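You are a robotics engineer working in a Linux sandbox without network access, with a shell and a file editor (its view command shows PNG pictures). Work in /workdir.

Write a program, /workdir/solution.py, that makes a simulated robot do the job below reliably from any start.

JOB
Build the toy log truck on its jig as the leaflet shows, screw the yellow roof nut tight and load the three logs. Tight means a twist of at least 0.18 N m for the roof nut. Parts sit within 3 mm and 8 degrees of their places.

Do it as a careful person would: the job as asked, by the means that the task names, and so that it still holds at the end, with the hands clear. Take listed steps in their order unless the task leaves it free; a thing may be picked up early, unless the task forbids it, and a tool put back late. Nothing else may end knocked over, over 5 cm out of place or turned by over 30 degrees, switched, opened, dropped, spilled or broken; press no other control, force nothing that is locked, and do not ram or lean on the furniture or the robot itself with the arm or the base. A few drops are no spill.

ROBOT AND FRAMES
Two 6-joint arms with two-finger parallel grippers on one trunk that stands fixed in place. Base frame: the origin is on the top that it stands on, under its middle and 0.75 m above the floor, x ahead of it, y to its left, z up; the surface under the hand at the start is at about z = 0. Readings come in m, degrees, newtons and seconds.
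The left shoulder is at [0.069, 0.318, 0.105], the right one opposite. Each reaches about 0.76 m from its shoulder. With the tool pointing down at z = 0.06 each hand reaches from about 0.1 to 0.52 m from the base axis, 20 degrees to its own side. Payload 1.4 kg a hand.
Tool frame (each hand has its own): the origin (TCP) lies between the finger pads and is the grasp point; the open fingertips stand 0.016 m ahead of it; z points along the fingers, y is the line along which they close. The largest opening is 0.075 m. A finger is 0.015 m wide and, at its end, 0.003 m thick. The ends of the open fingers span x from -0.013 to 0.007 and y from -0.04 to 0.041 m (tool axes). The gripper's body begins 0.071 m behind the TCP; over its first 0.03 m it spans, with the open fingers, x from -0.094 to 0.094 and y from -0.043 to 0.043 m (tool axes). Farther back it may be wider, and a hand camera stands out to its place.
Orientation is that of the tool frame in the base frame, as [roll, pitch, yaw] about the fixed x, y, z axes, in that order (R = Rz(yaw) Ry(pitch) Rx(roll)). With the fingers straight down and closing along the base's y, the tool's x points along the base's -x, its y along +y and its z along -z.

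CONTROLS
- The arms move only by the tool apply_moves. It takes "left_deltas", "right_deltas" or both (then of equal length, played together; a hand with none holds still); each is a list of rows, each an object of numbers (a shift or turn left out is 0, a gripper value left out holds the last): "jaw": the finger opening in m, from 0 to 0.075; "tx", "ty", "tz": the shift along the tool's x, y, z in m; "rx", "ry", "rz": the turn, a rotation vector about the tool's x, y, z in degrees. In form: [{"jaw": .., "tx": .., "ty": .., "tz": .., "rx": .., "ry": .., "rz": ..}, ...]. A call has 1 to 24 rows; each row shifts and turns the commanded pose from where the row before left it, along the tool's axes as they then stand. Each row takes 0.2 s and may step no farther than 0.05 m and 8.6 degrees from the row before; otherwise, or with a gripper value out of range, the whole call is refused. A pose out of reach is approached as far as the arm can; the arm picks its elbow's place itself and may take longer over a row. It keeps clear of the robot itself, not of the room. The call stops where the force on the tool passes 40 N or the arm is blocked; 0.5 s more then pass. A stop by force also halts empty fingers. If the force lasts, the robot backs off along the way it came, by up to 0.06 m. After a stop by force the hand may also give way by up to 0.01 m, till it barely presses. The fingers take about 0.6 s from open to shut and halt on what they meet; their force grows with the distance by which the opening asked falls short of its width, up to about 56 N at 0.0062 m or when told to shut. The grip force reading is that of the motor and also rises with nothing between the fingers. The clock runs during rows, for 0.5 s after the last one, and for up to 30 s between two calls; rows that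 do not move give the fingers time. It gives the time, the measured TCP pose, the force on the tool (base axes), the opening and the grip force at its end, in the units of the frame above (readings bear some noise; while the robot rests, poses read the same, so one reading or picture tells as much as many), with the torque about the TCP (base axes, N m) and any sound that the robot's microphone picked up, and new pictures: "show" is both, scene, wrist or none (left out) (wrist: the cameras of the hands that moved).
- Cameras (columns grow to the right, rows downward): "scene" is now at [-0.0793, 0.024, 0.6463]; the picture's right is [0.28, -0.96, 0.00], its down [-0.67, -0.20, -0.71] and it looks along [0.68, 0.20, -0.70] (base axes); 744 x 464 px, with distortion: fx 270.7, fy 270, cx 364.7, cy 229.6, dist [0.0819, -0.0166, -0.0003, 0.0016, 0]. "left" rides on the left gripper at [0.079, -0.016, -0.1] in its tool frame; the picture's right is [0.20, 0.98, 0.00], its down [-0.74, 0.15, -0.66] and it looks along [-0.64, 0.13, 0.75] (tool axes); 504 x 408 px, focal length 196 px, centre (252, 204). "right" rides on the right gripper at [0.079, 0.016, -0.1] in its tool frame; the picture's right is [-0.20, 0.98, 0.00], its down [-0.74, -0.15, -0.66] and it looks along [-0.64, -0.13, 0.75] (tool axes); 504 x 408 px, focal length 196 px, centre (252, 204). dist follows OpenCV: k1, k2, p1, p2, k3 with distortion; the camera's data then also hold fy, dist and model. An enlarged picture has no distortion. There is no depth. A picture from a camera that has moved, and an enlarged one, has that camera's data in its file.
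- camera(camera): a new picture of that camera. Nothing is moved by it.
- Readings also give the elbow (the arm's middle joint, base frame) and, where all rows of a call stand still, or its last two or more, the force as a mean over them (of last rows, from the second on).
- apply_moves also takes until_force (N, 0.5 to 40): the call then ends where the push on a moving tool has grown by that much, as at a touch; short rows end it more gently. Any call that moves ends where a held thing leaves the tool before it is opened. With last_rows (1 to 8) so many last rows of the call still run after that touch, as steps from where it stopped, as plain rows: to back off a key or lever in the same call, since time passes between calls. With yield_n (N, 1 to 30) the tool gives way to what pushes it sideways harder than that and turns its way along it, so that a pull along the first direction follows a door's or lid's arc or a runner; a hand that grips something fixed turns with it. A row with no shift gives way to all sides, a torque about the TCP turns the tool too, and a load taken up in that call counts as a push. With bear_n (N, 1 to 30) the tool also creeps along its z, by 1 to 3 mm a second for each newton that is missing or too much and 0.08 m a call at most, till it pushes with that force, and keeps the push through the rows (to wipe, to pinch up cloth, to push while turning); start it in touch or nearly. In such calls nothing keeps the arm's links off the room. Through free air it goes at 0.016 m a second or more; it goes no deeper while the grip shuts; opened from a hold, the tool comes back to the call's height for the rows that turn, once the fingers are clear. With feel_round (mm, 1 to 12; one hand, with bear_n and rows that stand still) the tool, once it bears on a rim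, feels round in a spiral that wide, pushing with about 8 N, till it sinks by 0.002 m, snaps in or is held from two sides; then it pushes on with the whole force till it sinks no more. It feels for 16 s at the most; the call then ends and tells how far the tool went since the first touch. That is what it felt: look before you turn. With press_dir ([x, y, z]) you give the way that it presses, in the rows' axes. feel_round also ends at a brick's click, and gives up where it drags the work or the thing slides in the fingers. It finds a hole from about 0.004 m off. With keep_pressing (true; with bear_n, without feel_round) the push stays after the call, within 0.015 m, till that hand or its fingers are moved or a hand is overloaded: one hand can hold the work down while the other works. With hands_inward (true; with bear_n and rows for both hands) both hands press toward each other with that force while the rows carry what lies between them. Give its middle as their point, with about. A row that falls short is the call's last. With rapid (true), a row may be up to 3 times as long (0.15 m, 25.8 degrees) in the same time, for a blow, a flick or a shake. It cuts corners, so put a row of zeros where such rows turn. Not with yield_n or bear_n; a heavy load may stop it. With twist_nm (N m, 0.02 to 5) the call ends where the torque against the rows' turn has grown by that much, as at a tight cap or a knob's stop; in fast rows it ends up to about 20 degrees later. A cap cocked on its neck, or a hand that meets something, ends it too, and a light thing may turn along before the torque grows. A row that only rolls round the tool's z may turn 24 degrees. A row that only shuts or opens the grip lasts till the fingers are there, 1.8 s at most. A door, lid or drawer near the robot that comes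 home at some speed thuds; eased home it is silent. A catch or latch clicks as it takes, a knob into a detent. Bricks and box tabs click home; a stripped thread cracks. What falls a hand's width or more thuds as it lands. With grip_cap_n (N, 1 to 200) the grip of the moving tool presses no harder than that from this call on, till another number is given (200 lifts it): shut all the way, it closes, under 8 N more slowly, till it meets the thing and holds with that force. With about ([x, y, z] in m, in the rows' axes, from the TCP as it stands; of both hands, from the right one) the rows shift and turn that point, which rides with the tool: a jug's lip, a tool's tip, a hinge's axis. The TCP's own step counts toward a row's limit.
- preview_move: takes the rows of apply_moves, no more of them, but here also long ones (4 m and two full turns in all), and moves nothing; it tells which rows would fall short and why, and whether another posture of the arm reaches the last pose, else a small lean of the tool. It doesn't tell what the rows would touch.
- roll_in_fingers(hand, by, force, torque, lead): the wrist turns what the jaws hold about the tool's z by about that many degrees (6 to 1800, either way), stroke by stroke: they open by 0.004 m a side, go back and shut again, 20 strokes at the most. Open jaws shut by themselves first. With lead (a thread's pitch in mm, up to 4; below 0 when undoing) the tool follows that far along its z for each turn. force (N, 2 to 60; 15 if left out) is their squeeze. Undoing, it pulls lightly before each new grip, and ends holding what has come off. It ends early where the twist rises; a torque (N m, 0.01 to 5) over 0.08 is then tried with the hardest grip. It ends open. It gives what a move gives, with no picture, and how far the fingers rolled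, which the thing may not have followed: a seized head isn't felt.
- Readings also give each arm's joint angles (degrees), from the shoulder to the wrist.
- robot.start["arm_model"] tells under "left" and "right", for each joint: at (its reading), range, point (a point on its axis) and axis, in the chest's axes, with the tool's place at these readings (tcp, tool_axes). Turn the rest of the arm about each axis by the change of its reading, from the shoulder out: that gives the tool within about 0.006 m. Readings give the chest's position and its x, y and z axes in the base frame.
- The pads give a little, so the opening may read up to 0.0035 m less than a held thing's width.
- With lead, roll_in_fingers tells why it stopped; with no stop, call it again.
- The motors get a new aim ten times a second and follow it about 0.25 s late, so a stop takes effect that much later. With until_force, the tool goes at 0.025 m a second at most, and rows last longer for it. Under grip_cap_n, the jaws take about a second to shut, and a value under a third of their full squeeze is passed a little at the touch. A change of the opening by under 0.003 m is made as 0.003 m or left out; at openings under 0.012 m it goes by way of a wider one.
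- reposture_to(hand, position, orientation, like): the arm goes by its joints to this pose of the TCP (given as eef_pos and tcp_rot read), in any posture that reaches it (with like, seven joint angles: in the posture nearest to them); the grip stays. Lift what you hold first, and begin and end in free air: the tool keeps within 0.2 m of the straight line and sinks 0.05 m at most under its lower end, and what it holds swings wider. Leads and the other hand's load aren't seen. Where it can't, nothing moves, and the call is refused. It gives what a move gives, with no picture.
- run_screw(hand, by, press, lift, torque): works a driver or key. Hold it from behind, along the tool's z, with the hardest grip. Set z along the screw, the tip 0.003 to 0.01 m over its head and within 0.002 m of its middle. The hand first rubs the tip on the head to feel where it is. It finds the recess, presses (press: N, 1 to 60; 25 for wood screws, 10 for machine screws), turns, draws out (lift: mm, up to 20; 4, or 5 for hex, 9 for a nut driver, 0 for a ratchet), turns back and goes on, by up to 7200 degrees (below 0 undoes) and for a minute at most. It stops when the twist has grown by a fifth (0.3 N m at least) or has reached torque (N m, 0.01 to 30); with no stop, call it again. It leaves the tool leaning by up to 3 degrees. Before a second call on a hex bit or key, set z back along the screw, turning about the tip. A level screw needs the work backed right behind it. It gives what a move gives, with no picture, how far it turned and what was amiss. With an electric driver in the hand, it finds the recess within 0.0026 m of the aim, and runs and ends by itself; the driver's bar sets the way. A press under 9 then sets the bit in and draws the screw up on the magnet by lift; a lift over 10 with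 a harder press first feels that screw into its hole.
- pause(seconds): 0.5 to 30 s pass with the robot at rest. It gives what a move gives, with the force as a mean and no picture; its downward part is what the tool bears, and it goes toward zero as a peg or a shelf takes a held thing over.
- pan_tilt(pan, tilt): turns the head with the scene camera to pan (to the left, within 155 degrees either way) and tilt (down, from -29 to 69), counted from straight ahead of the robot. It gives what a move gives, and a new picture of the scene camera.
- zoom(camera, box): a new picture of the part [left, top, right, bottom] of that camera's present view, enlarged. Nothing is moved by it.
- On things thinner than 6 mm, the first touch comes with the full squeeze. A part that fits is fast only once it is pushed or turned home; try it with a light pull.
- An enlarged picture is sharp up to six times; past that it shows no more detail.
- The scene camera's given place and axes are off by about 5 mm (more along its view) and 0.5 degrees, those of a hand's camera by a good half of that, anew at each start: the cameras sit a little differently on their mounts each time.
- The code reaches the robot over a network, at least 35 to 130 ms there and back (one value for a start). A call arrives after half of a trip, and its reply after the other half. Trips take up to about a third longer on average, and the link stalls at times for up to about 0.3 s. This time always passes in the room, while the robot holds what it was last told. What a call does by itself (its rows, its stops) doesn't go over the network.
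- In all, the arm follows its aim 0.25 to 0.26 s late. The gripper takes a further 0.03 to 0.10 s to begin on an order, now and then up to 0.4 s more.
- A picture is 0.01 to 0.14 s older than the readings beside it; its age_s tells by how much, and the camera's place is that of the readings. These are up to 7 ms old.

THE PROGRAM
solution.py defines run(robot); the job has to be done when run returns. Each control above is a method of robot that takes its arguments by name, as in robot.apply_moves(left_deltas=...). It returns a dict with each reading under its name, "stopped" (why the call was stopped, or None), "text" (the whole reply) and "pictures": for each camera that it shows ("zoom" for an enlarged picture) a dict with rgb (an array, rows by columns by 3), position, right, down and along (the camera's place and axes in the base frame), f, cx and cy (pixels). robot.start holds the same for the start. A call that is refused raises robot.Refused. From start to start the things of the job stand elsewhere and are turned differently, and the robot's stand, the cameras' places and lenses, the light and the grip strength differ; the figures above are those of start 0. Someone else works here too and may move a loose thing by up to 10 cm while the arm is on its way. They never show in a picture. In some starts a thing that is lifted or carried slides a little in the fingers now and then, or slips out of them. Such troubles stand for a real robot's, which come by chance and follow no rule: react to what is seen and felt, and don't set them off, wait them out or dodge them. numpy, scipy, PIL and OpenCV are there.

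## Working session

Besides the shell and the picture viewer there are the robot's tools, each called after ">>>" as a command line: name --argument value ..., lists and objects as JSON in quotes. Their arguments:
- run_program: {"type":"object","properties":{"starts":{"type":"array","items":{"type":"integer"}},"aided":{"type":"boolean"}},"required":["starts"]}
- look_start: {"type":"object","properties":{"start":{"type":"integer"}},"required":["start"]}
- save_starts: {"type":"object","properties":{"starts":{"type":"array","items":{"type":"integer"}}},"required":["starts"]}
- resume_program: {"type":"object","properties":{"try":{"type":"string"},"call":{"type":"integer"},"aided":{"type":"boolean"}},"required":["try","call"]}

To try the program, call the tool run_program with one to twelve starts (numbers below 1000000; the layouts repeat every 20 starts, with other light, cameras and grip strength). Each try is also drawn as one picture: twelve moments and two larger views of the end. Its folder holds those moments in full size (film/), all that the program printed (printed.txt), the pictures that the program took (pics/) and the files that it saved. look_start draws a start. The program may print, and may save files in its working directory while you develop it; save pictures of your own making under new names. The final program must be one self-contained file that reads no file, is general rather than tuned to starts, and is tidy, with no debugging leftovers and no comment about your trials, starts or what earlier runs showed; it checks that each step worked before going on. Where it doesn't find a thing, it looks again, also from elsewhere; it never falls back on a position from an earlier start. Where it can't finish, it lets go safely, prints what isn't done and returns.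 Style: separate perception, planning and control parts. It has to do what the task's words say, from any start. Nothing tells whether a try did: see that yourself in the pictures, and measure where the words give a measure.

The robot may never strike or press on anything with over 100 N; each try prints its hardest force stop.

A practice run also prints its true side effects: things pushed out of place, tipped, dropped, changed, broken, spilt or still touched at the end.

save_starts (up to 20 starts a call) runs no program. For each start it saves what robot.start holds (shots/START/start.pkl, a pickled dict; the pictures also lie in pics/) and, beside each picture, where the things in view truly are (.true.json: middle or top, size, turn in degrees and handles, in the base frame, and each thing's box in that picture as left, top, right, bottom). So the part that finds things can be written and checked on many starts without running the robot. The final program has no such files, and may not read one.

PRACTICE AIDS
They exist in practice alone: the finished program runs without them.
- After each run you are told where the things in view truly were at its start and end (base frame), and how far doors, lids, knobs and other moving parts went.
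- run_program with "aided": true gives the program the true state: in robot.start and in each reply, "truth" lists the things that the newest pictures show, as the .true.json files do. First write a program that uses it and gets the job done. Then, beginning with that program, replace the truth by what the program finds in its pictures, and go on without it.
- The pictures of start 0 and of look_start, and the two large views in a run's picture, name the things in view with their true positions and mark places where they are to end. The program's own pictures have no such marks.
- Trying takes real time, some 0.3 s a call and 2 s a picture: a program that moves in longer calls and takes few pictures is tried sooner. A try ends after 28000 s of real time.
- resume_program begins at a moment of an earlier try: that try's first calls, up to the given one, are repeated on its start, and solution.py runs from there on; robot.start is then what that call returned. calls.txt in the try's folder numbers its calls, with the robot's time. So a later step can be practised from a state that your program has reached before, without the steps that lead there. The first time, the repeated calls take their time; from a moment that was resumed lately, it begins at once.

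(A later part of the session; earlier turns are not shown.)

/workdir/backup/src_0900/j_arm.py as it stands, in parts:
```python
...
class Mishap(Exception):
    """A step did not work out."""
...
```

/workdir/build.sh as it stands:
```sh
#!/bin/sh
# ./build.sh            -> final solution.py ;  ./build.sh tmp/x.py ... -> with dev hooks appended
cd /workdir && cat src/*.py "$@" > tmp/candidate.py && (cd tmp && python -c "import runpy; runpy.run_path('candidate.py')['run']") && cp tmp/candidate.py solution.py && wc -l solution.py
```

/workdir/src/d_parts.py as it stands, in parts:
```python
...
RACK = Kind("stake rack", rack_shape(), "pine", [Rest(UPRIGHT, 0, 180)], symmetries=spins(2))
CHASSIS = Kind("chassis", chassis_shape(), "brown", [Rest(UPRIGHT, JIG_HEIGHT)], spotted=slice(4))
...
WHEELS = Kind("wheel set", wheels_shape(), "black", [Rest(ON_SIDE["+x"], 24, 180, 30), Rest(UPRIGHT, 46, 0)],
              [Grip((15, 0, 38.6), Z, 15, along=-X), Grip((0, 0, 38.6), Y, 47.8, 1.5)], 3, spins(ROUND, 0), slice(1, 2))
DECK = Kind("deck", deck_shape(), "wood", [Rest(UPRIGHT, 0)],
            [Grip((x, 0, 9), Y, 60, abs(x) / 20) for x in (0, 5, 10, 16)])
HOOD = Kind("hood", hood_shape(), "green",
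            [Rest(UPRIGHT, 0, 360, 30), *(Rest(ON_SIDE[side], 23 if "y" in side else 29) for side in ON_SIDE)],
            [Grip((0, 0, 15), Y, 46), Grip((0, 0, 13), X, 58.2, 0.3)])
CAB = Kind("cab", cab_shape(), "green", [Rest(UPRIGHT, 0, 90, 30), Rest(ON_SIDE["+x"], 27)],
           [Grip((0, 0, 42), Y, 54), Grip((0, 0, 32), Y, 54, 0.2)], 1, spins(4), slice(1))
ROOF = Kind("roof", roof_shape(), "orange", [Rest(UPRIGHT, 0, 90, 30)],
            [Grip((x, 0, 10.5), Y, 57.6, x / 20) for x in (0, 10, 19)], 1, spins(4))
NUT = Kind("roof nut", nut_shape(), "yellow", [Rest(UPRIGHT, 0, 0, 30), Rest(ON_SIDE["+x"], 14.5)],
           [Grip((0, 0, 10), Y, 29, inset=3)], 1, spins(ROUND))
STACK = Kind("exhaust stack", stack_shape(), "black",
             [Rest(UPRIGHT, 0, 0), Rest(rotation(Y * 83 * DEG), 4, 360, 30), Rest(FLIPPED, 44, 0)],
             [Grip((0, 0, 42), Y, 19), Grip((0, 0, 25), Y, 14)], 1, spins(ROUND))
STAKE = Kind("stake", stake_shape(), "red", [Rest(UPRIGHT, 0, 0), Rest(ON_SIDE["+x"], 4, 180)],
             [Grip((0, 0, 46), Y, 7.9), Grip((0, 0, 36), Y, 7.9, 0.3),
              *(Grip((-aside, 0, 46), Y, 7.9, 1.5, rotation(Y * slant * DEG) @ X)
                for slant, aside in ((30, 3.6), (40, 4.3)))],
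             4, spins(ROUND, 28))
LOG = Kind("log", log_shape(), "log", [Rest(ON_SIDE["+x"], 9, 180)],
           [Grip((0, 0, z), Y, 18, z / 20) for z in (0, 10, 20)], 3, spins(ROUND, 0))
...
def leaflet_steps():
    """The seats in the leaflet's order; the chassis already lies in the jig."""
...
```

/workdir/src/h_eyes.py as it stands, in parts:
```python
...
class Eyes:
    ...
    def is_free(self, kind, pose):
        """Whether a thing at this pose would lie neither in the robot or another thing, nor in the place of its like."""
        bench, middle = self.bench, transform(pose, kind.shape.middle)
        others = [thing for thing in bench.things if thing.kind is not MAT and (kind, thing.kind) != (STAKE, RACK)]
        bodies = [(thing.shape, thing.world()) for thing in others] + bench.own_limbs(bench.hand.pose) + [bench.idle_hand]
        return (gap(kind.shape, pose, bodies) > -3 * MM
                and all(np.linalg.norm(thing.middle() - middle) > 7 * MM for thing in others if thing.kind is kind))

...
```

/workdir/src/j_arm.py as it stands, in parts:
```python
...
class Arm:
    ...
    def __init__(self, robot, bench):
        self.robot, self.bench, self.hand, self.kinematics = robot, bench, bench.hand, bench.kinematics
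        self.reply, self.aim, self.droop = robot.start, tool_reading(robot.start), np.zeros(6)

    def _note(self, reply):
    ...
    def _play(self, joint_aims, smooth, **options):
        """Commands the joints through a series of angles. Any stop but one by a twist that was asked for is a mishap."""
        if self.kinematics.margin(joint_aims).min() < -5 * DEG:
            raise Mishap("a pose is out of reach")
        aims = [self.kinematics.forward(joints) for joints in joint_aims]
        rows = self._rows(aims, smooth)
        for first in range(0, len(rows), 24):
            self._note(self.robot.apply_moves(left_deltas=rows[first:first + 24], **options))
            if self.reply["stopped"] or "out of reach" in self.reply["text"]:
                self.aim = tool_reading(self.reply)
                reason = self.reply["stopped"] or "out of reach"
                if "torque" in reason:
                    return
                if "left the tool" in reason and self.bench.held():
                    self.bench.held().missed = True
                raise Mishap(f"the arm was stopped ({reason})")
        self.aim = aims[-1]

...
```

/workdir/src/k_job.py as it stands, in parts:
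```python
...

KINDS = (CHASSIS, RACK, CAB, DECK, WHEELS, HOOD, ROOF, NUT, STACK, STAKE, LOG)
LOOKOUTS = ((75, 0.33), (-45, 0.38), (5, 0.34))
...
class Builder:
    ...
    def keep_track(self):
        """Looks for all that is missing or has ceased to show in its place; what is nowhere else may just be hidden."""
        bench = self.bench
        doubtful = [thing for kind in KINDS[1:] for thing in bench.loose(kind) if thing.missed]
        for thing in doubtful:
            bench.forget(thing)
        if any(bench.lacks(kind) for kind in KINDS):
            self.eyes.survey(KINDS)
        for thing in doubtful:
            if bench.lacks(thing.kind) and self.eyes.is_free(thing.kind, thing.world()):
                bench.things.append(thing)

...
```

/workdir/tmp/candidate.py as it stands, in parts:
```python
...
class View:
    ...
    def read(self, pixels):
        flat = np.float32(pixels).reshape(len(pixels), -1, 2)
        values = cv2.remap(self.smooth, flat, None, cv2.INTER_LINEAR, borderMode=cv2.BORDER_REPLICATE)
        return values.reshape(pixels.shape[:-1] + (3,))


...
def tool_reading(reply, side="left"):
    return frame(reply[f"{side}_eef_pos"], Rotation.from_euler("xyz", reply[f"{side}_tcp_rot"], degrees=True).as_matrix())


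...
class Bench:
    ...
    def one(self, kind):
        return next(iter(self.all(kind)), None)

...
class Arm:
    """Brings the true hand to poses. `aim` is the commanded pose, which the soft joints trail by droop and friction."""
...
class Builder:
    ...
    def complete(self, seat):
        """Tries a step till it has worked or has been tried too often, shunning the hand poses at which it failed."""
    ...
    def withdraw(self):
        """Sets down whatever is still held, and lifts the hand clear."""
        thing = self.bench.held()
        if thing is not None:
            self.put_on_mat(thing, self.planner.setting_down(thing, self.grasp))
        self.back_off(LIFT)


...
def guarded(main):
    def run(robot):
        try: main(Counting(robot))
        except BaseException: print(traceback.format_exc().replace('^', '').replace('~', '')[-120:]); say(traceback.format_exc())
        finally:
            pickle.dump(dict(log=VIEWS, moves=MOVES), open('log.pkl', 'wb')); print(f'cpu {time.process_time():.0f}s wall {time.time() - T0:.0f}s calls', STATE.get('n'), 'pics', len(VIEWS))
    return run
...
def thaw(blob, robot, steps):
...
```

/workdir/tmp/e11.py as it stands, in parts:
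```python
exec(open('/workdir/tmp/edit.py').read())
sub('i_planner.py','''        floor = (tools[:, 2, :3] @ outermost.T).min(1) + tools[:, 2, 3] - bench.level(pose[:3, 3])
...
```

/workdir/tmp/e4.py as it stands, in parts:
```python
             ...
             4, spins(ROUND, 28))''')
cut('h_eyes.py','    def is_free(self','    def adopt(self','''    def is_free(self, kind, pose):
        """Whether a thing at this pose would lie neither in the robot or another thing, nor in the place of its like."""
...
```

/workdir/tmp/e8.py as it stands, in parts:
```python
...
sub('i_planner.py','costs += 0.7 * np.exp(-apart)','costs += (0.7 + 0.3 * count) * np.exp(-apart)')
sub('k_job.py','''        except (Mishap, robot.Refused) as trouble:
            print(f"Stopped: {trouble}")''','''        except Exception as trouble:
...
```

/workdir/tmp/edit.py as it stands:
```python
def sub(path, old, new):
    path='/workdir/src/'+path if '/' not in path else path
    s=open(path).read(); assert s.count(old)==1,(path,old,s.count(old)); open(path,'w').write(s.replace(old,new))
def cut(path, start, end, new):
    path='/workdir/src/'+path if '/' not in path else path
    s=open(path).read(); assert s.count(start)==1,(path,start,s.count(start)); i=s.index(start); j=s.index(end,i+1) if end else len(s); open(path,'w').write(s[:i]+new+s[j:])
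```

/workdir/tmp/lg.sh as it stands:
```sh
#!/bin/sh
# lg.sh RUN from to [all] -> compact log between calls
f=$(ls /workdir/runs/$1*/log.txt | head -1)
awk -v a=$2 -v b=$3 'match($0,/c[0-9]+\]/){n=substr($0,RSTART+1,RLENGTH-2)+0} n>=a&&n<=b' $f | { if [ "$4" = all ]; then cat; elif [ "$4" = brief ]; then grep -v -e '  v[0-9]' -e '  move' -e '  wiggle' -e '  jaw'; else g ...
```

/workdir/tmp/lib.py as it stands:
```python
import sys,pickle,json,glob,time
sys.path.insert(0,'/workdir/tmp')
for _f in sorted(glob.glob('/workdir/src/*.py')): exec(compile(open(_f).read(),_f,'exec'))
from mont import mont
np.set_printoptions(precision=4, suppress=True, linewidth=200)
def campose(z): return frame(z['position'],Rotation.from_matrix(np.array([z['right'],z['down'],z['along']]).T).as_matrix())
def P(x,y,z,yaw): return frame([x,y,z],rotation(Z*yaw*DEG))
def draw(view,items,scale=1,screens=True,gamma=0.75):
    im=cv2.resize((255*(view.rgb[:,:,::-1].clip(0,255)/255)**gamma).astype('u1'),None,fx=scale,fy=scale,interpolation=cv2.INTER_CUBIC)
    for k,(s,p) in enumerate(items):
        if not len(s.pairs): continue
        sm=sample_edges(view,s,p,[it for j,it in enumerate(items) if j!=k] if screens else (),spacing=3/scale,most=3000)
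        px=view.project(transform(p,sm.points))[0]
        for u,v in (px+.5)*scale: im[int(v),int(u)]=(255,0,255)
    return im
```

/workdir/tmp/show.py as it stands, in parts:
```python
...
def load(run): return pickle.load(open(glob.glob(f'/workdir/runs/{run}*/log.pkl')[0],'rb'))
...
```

```bash
cd /workdir && python - <<'E'
import pickle
for r,c in (('041_start123',268),('041_start125',293)):
    L=pickle.load(open(f'runs/{r}/log.pkl','rb'))['log']
    print(r,[(v['i'],v['call'],v['camera'][0],round(s,2),n) for v in L for k,s,n,*_ in v['fits'] if k=='stake rack' and 150<v['call']<c+130])
E
W=150 sh tmp/lg.sh 041_start125 288 299 brief
```

```text
041_start123 [(88, 152, 'l', 0.82, 75), (90, 154, 's', 0.0, 0), (133, 239, 'l', 0.85, 50), (134, 240, 'l', 0.88, 98), (136, 244, 'l', 0.73, 64), (137, 245, 'l', 0.55, 124), (139, 248, 'l', 0.72, 62), (140, 249, 'l', 0.54, 125), (142, 252, 'l', 0.72, 62), (143, 253, 'l', 0.52, 124), (145, 256, 'l', 0.83, 62), (146, 257, 'l', 0.43, 93), (148, 260, 'l', 0.82, 59), (149, 261, 'l', 0.21, 65)]
041_start125 [(148, 267, 'l', 0.78, 60), (149, 268, 'l', 0.36, 140), (151, 272, 'l', 0.78, 62), (152, 273, 'l', 0.36, 139), (154, 277, 'l', 0.79, 62), (155, 278, 'l', 0.36, 140), (157, 281, 'l', 0.77, 61), (158, 282, 'l', 0.36, 137), (160, 285, 'l', 0.78, 61), (161, 286, 'l', 0.38, 125), (163, 291, 'l', 0.8, 84), (164, 292, 'l', 0.24, 195), (176, 315, 'l', 0.34, 116), (179, 320, 'l', 0.35, 122), (182, 325, 'l', 0.34, 122), (185, 329, 'l', 0.34, 121), (188, 333, 'l', 0.34, 125), (191, 338, 'l', 0.35, 135), (194, 342, 'l', 0.35, 139), (197, 347, 'l', 0.36, 140), (200, 351, 'l', 0.37, 140), (203, 356, 'l', 0.35, 130), (206, 362, 'l', 0.36, 138)]
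c293] CHECK True hood [-0.4,-0.2,0,0,0.0,-0.4]
c293] ===== cab cpu 92 wall 673
c293] forget stake rack [339. 76. 18.] True
c297] found stake rack [345. 76. 6.] [0. 0. 1.]
c298] examine scene True yaw 11
c298] plan (485,364,62) face 11 lean 12 -> (333,287,110) face -1 lean 12 direct w 54 cost 0.3
```

```bash
cd /workdir && python tmp/show.py 041_start123 3 0.7 137 146 149 && cp tmp/m.png tmp/m1.png && python tmp/show.py 041_start125 3 0.7 149 164 176 && python -c "
import cv2,numpy as np
cv2.imwrite('tmp/m.png',np.hstack([cv2.imread('tmp/m1.png'),cv2.imread('tmp/m.png')]))"
```

```text
(no output)
```

View /workdir/tmp/m.png

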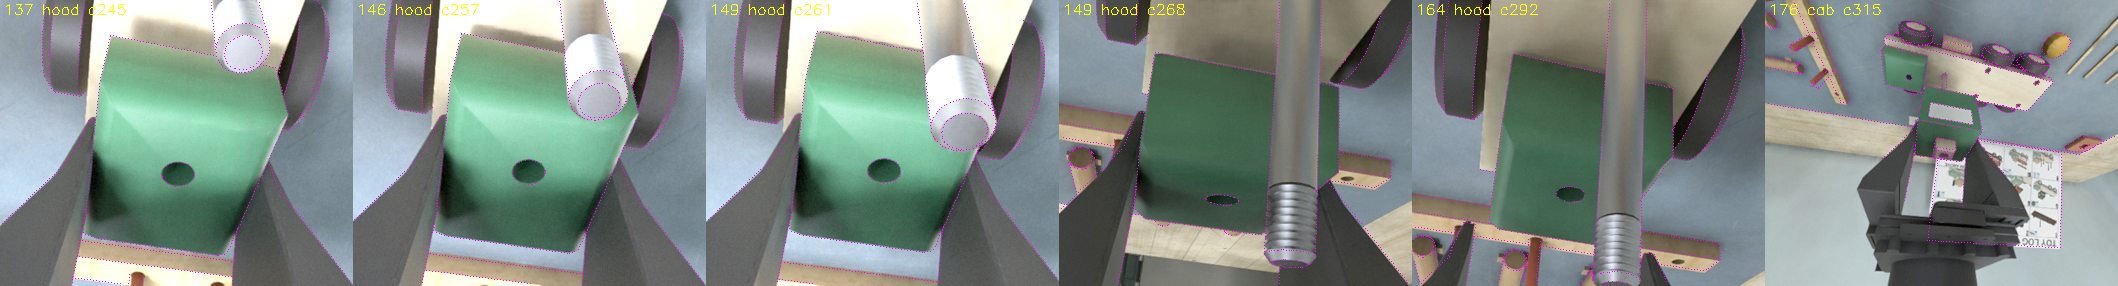

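```bash
cd /workdir && python - <<'E'
exec(open('/workdir/tmp/edit.py').read())
sub('k_job.py','KINDS = (CHASSIS, RACK, CAB, DECK, WHEELS, HOOD, ROOF, NUT, STACK, STAKE, LOG)','PARTS = (CAB, DECK, WHEELS, HOOD, ROOF, NUT, STACK, STAKE, LOG)\nKINDS = (CHASSIS, RACK, *PARTS)')
sub('k_job.py','for kind in KINDS[1:] for','for kind in PARTS for')
sub('h_eyes.py','(kind, thing.kind) != (STAKE, RACK)','{kind, thing.kind} != {STAKE, RACK}')
E
cat tmp/t_nut.py | head -30; n=$(grep 'CHECK True roof nut' runs/041_start137/log.txt | sed -E 's/.* c([0-9]+)\].*/\1/'); W=150 sh tmp/lg.sh 041_start137 $((n-45)) $n | grep -v jaw | cut -c1-130
```

```text
import re,glob,sys
for pat in sys.argv[1:]:
  for f in sorted(glob.glob(f'/workdir/runs/{pat}*/log.txt')):
    on=False; out=[]
    for l in open(f):
        if '=====' in l: on='roof nut' in l
        if not on: continue
        m=re.search(r'wiggle (\d+) .*face (-?\d+).*miss \[([^\]]*)\].*Mz (-?[\d.]+) guarded(.*)',l)
        if m: out.append((f"{float(m[4])*100:.0f}" if m[1]=='1' and 'torque' not in m[5] else f"<{m[2]}{'S' if 'torque' in m[5] else ''}>"))
        m=re.search(r'nut \[ *\S+ +\S+ +(\S+?) *\]',l)
        if m and 'found' not in l and (not out or not out[-1].startswith('h')): out.append(f'h{float(m[1])-101:.1f}')
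    print(f.split('/')[-2][4:],' '.join(out)[-330:])
c559] nut [ 42.04 0.08 101.37] turn [-0.2,0]
c560] move 1 (344,287,147) face 86 lean 10 miss [-1.3,0.2,-0.8,-0.1,-0.1,0.2] F [0.3,-0.6,-0.5] 
c561] move 1 (344,287,147) face 87 lean 10 miss [-1.1,-0.7,-0.4,0.1,0.1,0] F [1.8,0,1.3] 
c564] wiggle 46 (344,296,146) face -93 lean 11 miss [0,0.6,-1.0,0.6,-0.2,-0.7] F [-0.3,0.1,0.8] g 
c566] nut [ 42.05 0.08 101.11] turn [-0.2,-0.2]
c569] wiggle 23 (344,286,149) face 87 lean 10 miss [-1.5,1.2,-2.4,0.1,0.3,0.3] F [0.3,-0.3,-0.4] 
c571] nut [ 42.06 0.08 100.78] turn [-0.2,-0.1]
c572] move 1 (344,287,146) face 87 lean 10 miss [-0.9,-0.1,-0.4,0.1,0.2,0.2] F [3.0,-0.1,2.5] 
c573] move 1 (343,287,146) face 87 lean 10 miss [0.4,-0.1,0.3,0,0,0.1] F [-0.2,0.3,-1.0] 
c576] wiggle 46 (339,293,145) face -28 lean 10 miss [4.1,3.1,-0.6,-0.1,-0.5,-65.8] F [0.1,0.3,-1.0] g stopped in row 7 (left hand)
c578] nut [ 42.05 0.08 100.69] turn [-0.1,-0.1]
c580] wiggle 12 (331,279,142) face 61 lean 8 miss [10.0,8.0,3.8,2.0,-0.5,0.8] F [-1.0,-1.8,1.7] 
c582] nut [ 42.06 0.07 100.61] turn [-0.1,-0.1]
c583] move 1 (333,282,143) face 62 lean 8 miss [8.1,5.4,3.0,1.4,-0.6,0] F [-2.7,-1.4,1.0] 
c584] move 1 (334,283,142) face 62 lean 9 miss [7.7,4.2,3.2,1.2,-0.6,0.1] F [-2.4,-2.0,1.5] 
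c586] wiggle 1 (336,282,143) face 60 lean 9 miss [4.9,5.8,2.7,1.5,-0.1,-1.7] F [-0.6,-3.7,4.4] Mz 0.2 g 
c587] wiggle 1 (336,282,143) face 56 lean 9 miss [5.1,5.5,2.8,1.5,-0.3,-1.6] F [0.2,-3.7,3.4] Mz 0.19 g 
c588] wiggle 1 (335,283,143) face 52 lean 9 miss [5.4,5.2,2.9,1.5,-0.4,-1.7] F [1.9,-2.8,4.9] Mz 0.16 g 
c589] wiggle 1 (335,283,143) face 48 lean 9 miss [5.7,4.7,2.9,1.4,-0.6,-1.8] F [-0.2,-3.1,1.9] Mz 0.21 g 
c590] wiggle 1 (334,284,143) face 44 lean 9 miss [6.3,4.5,2.9,1.4,-0.7,-2.0] F [0.1,-2.9,3.3] Mz 0.21 g 
c591] wiggle 1 (333,284,143) face 40 lean 9 miss [6.6,4.1,3.0,1.2,-0.7,-2.3] F [-1.8,-2.3,2.2] Mz 0.23 g 
c592] wiggle 1 (333,285,143) face 36 lean 9 miss [6.7,3.9,3.0,1.1,-0.8,-2.2] F [1.1,-2.8,4.0] Mz 0.24 g 
c593] wiggle 1 (333,286,143) face 33 lean 9 miss [6.9,3.2,3.0,1.0,-1.0,-2.6] F [-0.7,-2.4,4.1] Mz 0.25 g 
c594] wiggle 1 (332,286,143) face 29 lean 9 miss [7.1,3.3,3.1,1.0,-1.0,-2.5] F [0.3,-1.3,2.5] Mz 0.32 g 
c595] wiggle 1 (332,287,143) face 25 lean 9 miss [7.3,2.6,3.1,0.9,-1.1,-2.7] F [0.9,-2.5,4.3] Mz 0.3 g 
c596] wiggle 1 (331,288,143) face 21 lean 9 miss [7.6,2.2,3.1,0.8,-1.1,-2.9] F [0.1,-1.4,3.9] Mz 0.36 g 
c597] wiggle 1 (331,288,143) face 17 lean 9 miss [7.8,2.7,3.1,0.6,-1.2,-3.1] F [0.7,-1.9,4.2] Mz 0.33 g 
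c598] wiggle 1 (331,288,142) face 13 lean 9 miss [7.7,2.3,3.3,0.5,-1.1,-3.3] F [0.9,-1.7,5.4] Mz 0.4 g 
c599] move 1 (330,288,142) face 14 lean 9 miss [1.3,0,0.1,0,0.6,-0.1] F [3.3,-0.4,7.9] g 
c601] move 4 (327,290,169) face 14 lean 9 miss [3.6,-1.6,8.7,-0.1,-0.9,-0.3] F [-1.2,-0.8,-2.1] 
c604] CHECK True roof nut [0.1,-0.1,0,0,0.0,0]
c604] ===== exhaust stack cpu 147 wall 1823
c604] forget exhaust stack [522. 238. 33.] True
```

```bash
cd /workdir && grep -h 'c576\]' runs/041_start137/log.txt | tail -1 | cut -c100-500; python - <<'E'
import glob,re,numpy as np,pickle
for f in sorted(glob.glob('runs/0[34]*/log.txt')):
    L=[l for l in open(f) if ' move ' in l or ' wiggle ' in l]
    for i,l in enumerate(L[:-3]):
        if 'torque' in l:
            ms=[np.linalg.norm([float(x) for x in re.search(r'miss \[([^\]]*)\]',k)[1].split(',')[:3]]) for k in L[i+1:i+4]]
            if ms[0]>3.5: print(f.split('/')[1],re.search(r'c\d+',l)[0],re.search(r'wiggle \d+',l)[0],re.search(r'row \d+',l)[0],np.round(ms,1))
m=pickle.load(open('runs/041_start137/log.pkl','rb'))['moves']
m=[x for x in m if x['tag']=='roof nut'][-20:-13]
np.set_printoptions(precision=2,suppress=True,linewidth=200)
for x in m: print(len(x['aims']),'q0',np.degrees(x['q0']),'a0-q0',np.degrees(x['a0']-x['q0']),'aim-q',np.degrees(x['aims'][-1]-x['q']))
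E
```

```text
 F [0.1, 0.3, -1.0] Mz -0.01 guarded stopped in row 7 (left hand): the torque grew by the amount asked; the commanded pose is now the measured one
031_start12 c565 wiggle 47 row 5 [9.3 6.4 5.5]
031_start13 c577 wiggle 47 row 8 [6.9 8.  7.4]
031_start14 c608 wiggle 38 row 20 [8.5 5.4 4.5]
031_start15 c740 wiggle 53 row 12 [5.1 2.4 1.2]
031_start16 c600 wiggle 53 row 16 [6.1 4.1 2.6]
031_start17 c629 wiggle 38 row 14 [11.   8.3  7.3]
031_start18 c602 wiggle 46 row 9 [5.8 5.3 5.5]
031_start19 c523 wiggle 47 row 22 [6.6 5.1 4.6]
032_start20 c553 wiggle 53 row 21 [4.2 3.4 2.8]
032_start21 c524 wiggle 53 row 20 [4.8 4.3 2.8]
032_start22 c591 wiggle 46 row 5 [5.4 4.3 4.2]
032_start23 c547 wiggle 53 row 22 [4.6 1.9 1.6]
032_start24 c532 wiggle 38 row 8 [5.8 5.5 3.8]
032_start25 c538 wiggle 46 row 17 [4.9 3.1 1.9]
032_start31 c555 wiggle 54 row 16 [6.7 4.8 4. ]
032_start36 c596 wiggle 53 row 5 [5.4 3.8 2.6]
032_start38 c556 wiggle 47 row 23 [8.3 7.  5.7]
033_start40 c716 wiggle 46 row 13 [9.3 6.6 6.1]
033_start43 c775 wiggle 46 row 13 [4.8 4.5 4.6]
033_start47 c773 wiggle 46 row 24 [9.8 4.  1.5]
036_start48 c685 wiggle 46 row 17 [5.8 4.6 4.9]
036_start52 c705 wiggle 46 row 11 [8.1 5.6 4.3]
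036_start53 c681 wiggle 46 row 5 [7.  3.9 3.2]
036_start54 c786 wiggle 39 row 4 [8.1 7.3 7.3]
036_start57 c700 wiggle 46 row 22 [11.6  9.5  8.6]
038_start52 c536 wiggle 53 row 20 [4.5 2.2 1.8]
038_start62 c527 wiggle 47 row 15 [4.4 2.  1.5]
038_start63 c513 wiggle 53 row 12 [8.7 5.9 4.5]
038_start68 c517 wiggle 53 row 20 [5.8 4.7 4.7]
038_start72 c562 wiggle 46 row 8 [8.  8.8 8.3]
038_start73 c540 wiggle 46 row 12 [8.1 7.1 7.2]
038_start75 c575 wiggle 53 row 5 [6.  5.5 5.4]
038_start77 c591 wiggle 46 row 12 [4.3 3.5 3.5]
038_start78 c566 wiggle 46 row 23 [7.5 6.1 5.4]
039_start80 c511 wiggle 46 row 19 [4.4 3.9 3.6]
039_start81 c604 wiggle 53 row 19 [4.1 0.9 1.7]
039_start84 c544 wiggle 38 row 5 [5.6 4.1 3.6]
039_start86 c574 wiggle 47 row 20 [12.9  6.9  7. ]
039_start88 c502 wiggle 53 row 20 [5.7 4.8 4.8]
039_start94 c556 wiggle 38 row 14 [6.4 4.7 4.5]
039_start99 c580 wiggle 47 row 7 [9.4 6.2 5.2]
041_start120 c610 wiggle 46 row 20 [4.3 2.3 2.1]
041_start122 c530 wiggle 47 row 7 [6.  4.2 3.6]
041_start123 c532 wiggle 53 row 17 [4.  4.1 2.2]
041_start125 c562 wiggle 46 row 17 [4.7 1.6 1.3]
041_start127 c633 wiggle 46 row 14 [6.3 3.1 2.2]
041_start129 c498 wiggle 53 row 16 [3.8 1.1 1. ]
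041_start133 c528 wiggle 46 row 21 [10.2  9.3  8.1]
041_start134 c591 wiggle 38 row 13 [7.7 5.6 5.9]
041_start137 c576 wiggle 46 row 7 [13.4 10.2  9.3]
041_start138 c514 wiggle 46 row 21 [6.3 4.9 4. ]
1 q0 [  1.09   3.93  94.61  82.43 101.07  81.63] a0-q0 [ 0.2  -1.07  3.48 -1.85  0.26  0.77] aim-q [ 0.27 -1.12  3.21 -1.7   0.28  0.71]
46 q0 [  1.12   3.96  94.71  82.64 101.11  81.81] a0-q0 [ 0.28 -1.16  3.28 -1.74  0.28  0.61] aim-q [  1.35  -0.92   2.88   7.06  -5.54 -64.58]
12 q0 [  3.82   3.84  95.12  74.    86.81 -30.14] a0-q0 [-0.02 -0.    0.    0.   -0.   -0.02] aim-q [-0.28  0.66  0.34 -1.08  2.35  0.75]
1 q0 [ 1.76  1.88 97.87 77.76 98.15 56.5 ] a0-q0 [-0.2   0.72  0.36 -1.12  2.28  0.78] aim-q [-0.5   0.58  0.67 -1.16  2.21  0.38]
1 q0 [ 1.5   2.5  97.22 78.06 98.8  57.14] a0-q0 [-0.5   0.58  0.67 -1.16  2.21  0.38] aim-q [-0.46  0.7   0.52 -1.08  2.14  0.12]
1 q0 [ 1.6   2.53 97.06 77.49 98.72 56.95] a0-q0 [-0.65  0.72  0.64 -0.58  2.44  0.13] aim-q [-0.63  0.72  0.62 -0.93  2.38 -1.81]
1 q0 [ 1.59  2.65 96.97 77.28 98.58 54.84] a0-q0 [-0.63  0.72  0.62 -0.93  2.38 -1.81] aim-q [-0.49  0.58  0.74 -1.31  2.47 -1.63]
```

```bash
cd /workdir && python - <<'E'
import glob,re,numpy as np,pickle
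np.set_printoptions(precision=1,suppress=True,linewidth=200)
m=pickle.load(open('runs/041_start137/log.pkl','rb'))['moves']
for i,x in enumerate(m):
    if len(x['aims'])>20 and i>0 and x['t']<800 and (x['tag']!='roof nut' or i%2 or x['t']>620): print(f"{x['t']:4.0f} {x['tag'][:9]:9} {len(x['aims']):3}",'aim-q',np.degrees(x['aims'][-1]-x['q']),'q',np.degrees(x['q']).round(0).astype(int))
E
```

```text
  41            68 aim-q [ 0.1  0.6 -0.9  0.5  0.  -0.1] q [45 19 62 81 91 -6]
  48            32 aim-q [-0.1 -0.8  1.  -0.5 -0.1  0.2] q [-3 11 73 78 91 -5]
  60 rear whee  41 aim-q [-0.2  0.1  0.3 -0.2  0.   0.3] q [-57  10  99  73  92  26]
  73 rear whee  28 aim-q [ 0.3 -0.1  0.4 -0.1  0.1  0.2] q [-33   7 107  68  92  51]
  87 rear whee  23 aim-q [ 0.  -0.3  0.2 -0.1  0.   0.3] q [-33   8 110  64  91  51]
 100 middle wh  32 aim-q [-0.  -0.   0.5 -0.2  0.4  0.1] q [-62  17  89  66  96  22]
 115 middle wh  50 aim-q [ 0.4  0.1  0.   0.  -0.1  0.6] q [-23   0 114  67  92  61]
 126 middle wh  23 aim-q [ 0.1 -0.2  0.   0.  -0.2 -0. ] q [-22   1 117  64  91  61]
 141 front whe  64 aim-q [-0.3 -0.   0.1  0.1  0.1  0. ] q [-66  35  62  74  95  17]
 162 front whe 104 aim-q [-0.1  0.1 -0.2  0.1  0.2 -0.1] q [ 24  20  93  72 100 -72]
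 174 front whe  23 aim-q [ 0.1  0.  -0.2  0.2 -0.1  0.3] q [ 24  21  96  69 100 -72]
 196 deck       82 aim-q [-0.  -0.2  0.5 -0.3  0.2  0.4] q [-48  50  44  70 106  36]
 217 deck       91 aim-q [ 0.4 -0.1 -0.1 -0.1 -0.   0.1] q [  -5    2   93   85   73 -100]
 232 deck       23 aim-q [ 0.1 -0.6  0.1 -0.6 -0.1  0.4] q [  -6    6   93   85   71 -102]
 245 deck       23 aim-q [ 0.1 -0.3 -0.3 -0.  -0.3  0.2] q [  -6    6  107   71   71 -102]
 266 hood       70 aim-q [-0.1  0.3  0.5 -0.2  0.   0.2] q [-21  37  66  78  92  59]
 285 hood       81 aim-q [ 0.5 -0.1  0.4 -0.3  0.1  0.1] q [ 22   9  99  74  90 -74]
 301 hood       23 aim-q [ 0.1 -0.3  0.   0.2 -0.1  0.3] q [ 23   9 103  69  91 -73]
 314 cab        49 aim-q [-0.  -0.   0.5 -0.3 -0.3  0.2] q [ -2  32  67  68  90 -11]
 326 cab        41 aim-q [ 0.2 -0.9  0.5 -0.5  0.2  0.2] q [ 3  2 86 79 92 -3]
 336 cab        23 aim-q [ 0.1 -0.5 -0.1 -0.   0.1  0.1] q [ 3  0 92 75 92 -3]
 352 cab        23 aim-q [-0.1 -0.4 -0.1  0.1 -0.1  0.1] q [  3  -1 104  64  92  -3]
 370 roof       70 aim-q [-0.2  0.1  0.5 -0.4 -0.1 -0.2] q [-39  48  49  54  85 -18]
 386 roof       78 aim-q [ 0.4 -0.7  0.3 -0.1  0.3  0.3] q [  4 -14 114  53  93  -3]
 393 roof       23 aim-q [ 0.2 -0.3  0.3 -0.1  0.2  0.3] q [  4 -15 117  50  93  -3]
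 409 roof nut   50 aim-q [ 0.4  0.2  0.2  0.2 -0.   0. ] q [ 31   6 109  59  84 -50]
 433 roof nut   40 aim-q [-0.2 -0.2  0.7 -0.2 -0.3 -0.1] q [  4   4  90  77  90 -12]
 600 roof nut   39 aim-q [ 0.3 -1.2  1.8 -0.7  0.3 -0.3] q [  5   5  94  84  81 -94]
 622 roof nut   38 aim-q [ 0.2 -0.9  2.2 -1.1  0.6 -0.5] q [  5   4  94  83  81 -95]
 644 roof nut   38 aim-q [ 0.1 -1.1  2.9 -1.4  0.5 -0.4] q [  5   4  94  83  81 -95]
 651 roof nut   23 aim-q [ 0.2 -0.8  2.7 -1.6  0.2  0.5] q [  1   4  94  83 101  81]
 667 roof nut   46 aim-q [ 0.5 -1.2  3.3 -1.8  0.6 -0.2] q [  5   4  94  83  81 -95]
 675 roof nut   23 aim-q [ 0.1 -1.1  3.4 -1.8  0.3  0.6] q [  1   4  94  83 101  82]
 689 roof nut   46 aim-q [  1.4  -0.9   2.9   7.1  -5.5 -64.6] q [  4   4  95  74  87 -30]
 724 exhaust s  44 aim-q [ 0.   0.5  0.1 -0.3  0.1 -0.2] q [ 9 36 64 62 93 -2]
 736 exhaust s  29 aim-q [-0.3  0.2 -0.3  0.1 -0.1  0.3] q [  0  43  61  77  82 105]
 759 exhaust s  81 aim-q [ 0.2  0.1  0.3 -0.3  0.2  0. ] q [ 27   8  94  81 101 -79]
 775 exhaust s  23 aim-q [-0.1  0.7  0.6 -0.4  0.   0.3] q [ 27   4 102  74 102 -79]
 787 exhaust s  23 aim-q [ 0.1 -0.   0.2 -0.2  0.3  0.7] q [ 27   5 102  73 101 -79]
 799 stake 1    32 aim-q [ 0.3  0.1  0.5 -0.3 -0.1  0.2] q [ 49   6 103  62  92  -1]
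```

```bash
cd /workdir && python - <<'E'
exec(open('/workdir/tmp/edit.py').read())
sub('j_arm.py','''        self.reply, self.aim, self.droop = robot.start, tool_reading(robot.start), np.zeros(6)
''','''        self.reply = robot.start
        self._aim_afresh()

    def _aim_afresh(self):
        """At the start and after a stop, the commanded pose is the measured one."""
        self.aim, self.droop = tool_reading(self.reply), np.zeros(6)
''')
sub('j_arm.py','''                self.aim = tool_reading(self.reply)
                reason =''','''                self._aim_afresh()
                reason =''')
sub('j_arm.py','''                self.aim = tool_reading(self.reply)
                raise Mishap("the arm did not''','''                self._aim_afresh()
                raise Mishap("the arm did not''')
E
grep '===== roof nut' runs/041_start137/log.txt runs/041_start133/log.txt
cat > tmp/x_nut.py <<'E'

def main(robot):
    STATE['n'] = N0; steps = leaflet_steps(); b = thaw(base64.b64decode(BLOB), robot, steps); b.get_to_know_the_bench = lambda: None
    b.complete(steps[7]); b.withdraw()
run = guarded(main)
E
```

```text
runs/041_start137/log.txt:[ 398.9 c385] ===== roof nut cpu 123 wall 871
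runs/041_start137/log.txt:[ 417.7 c403] ===== roof nut cpu 129 wall 897
runs/041_start133/log.txt:[ 364.4 c371] ===== roof nut cpu 101 wall 771
```

```bash
cd /workdir
rm -rf backup/src_042; cp -r src backup/src_042; ./build.sh tmp/hook.py
```

```text
2645 solution.py
```

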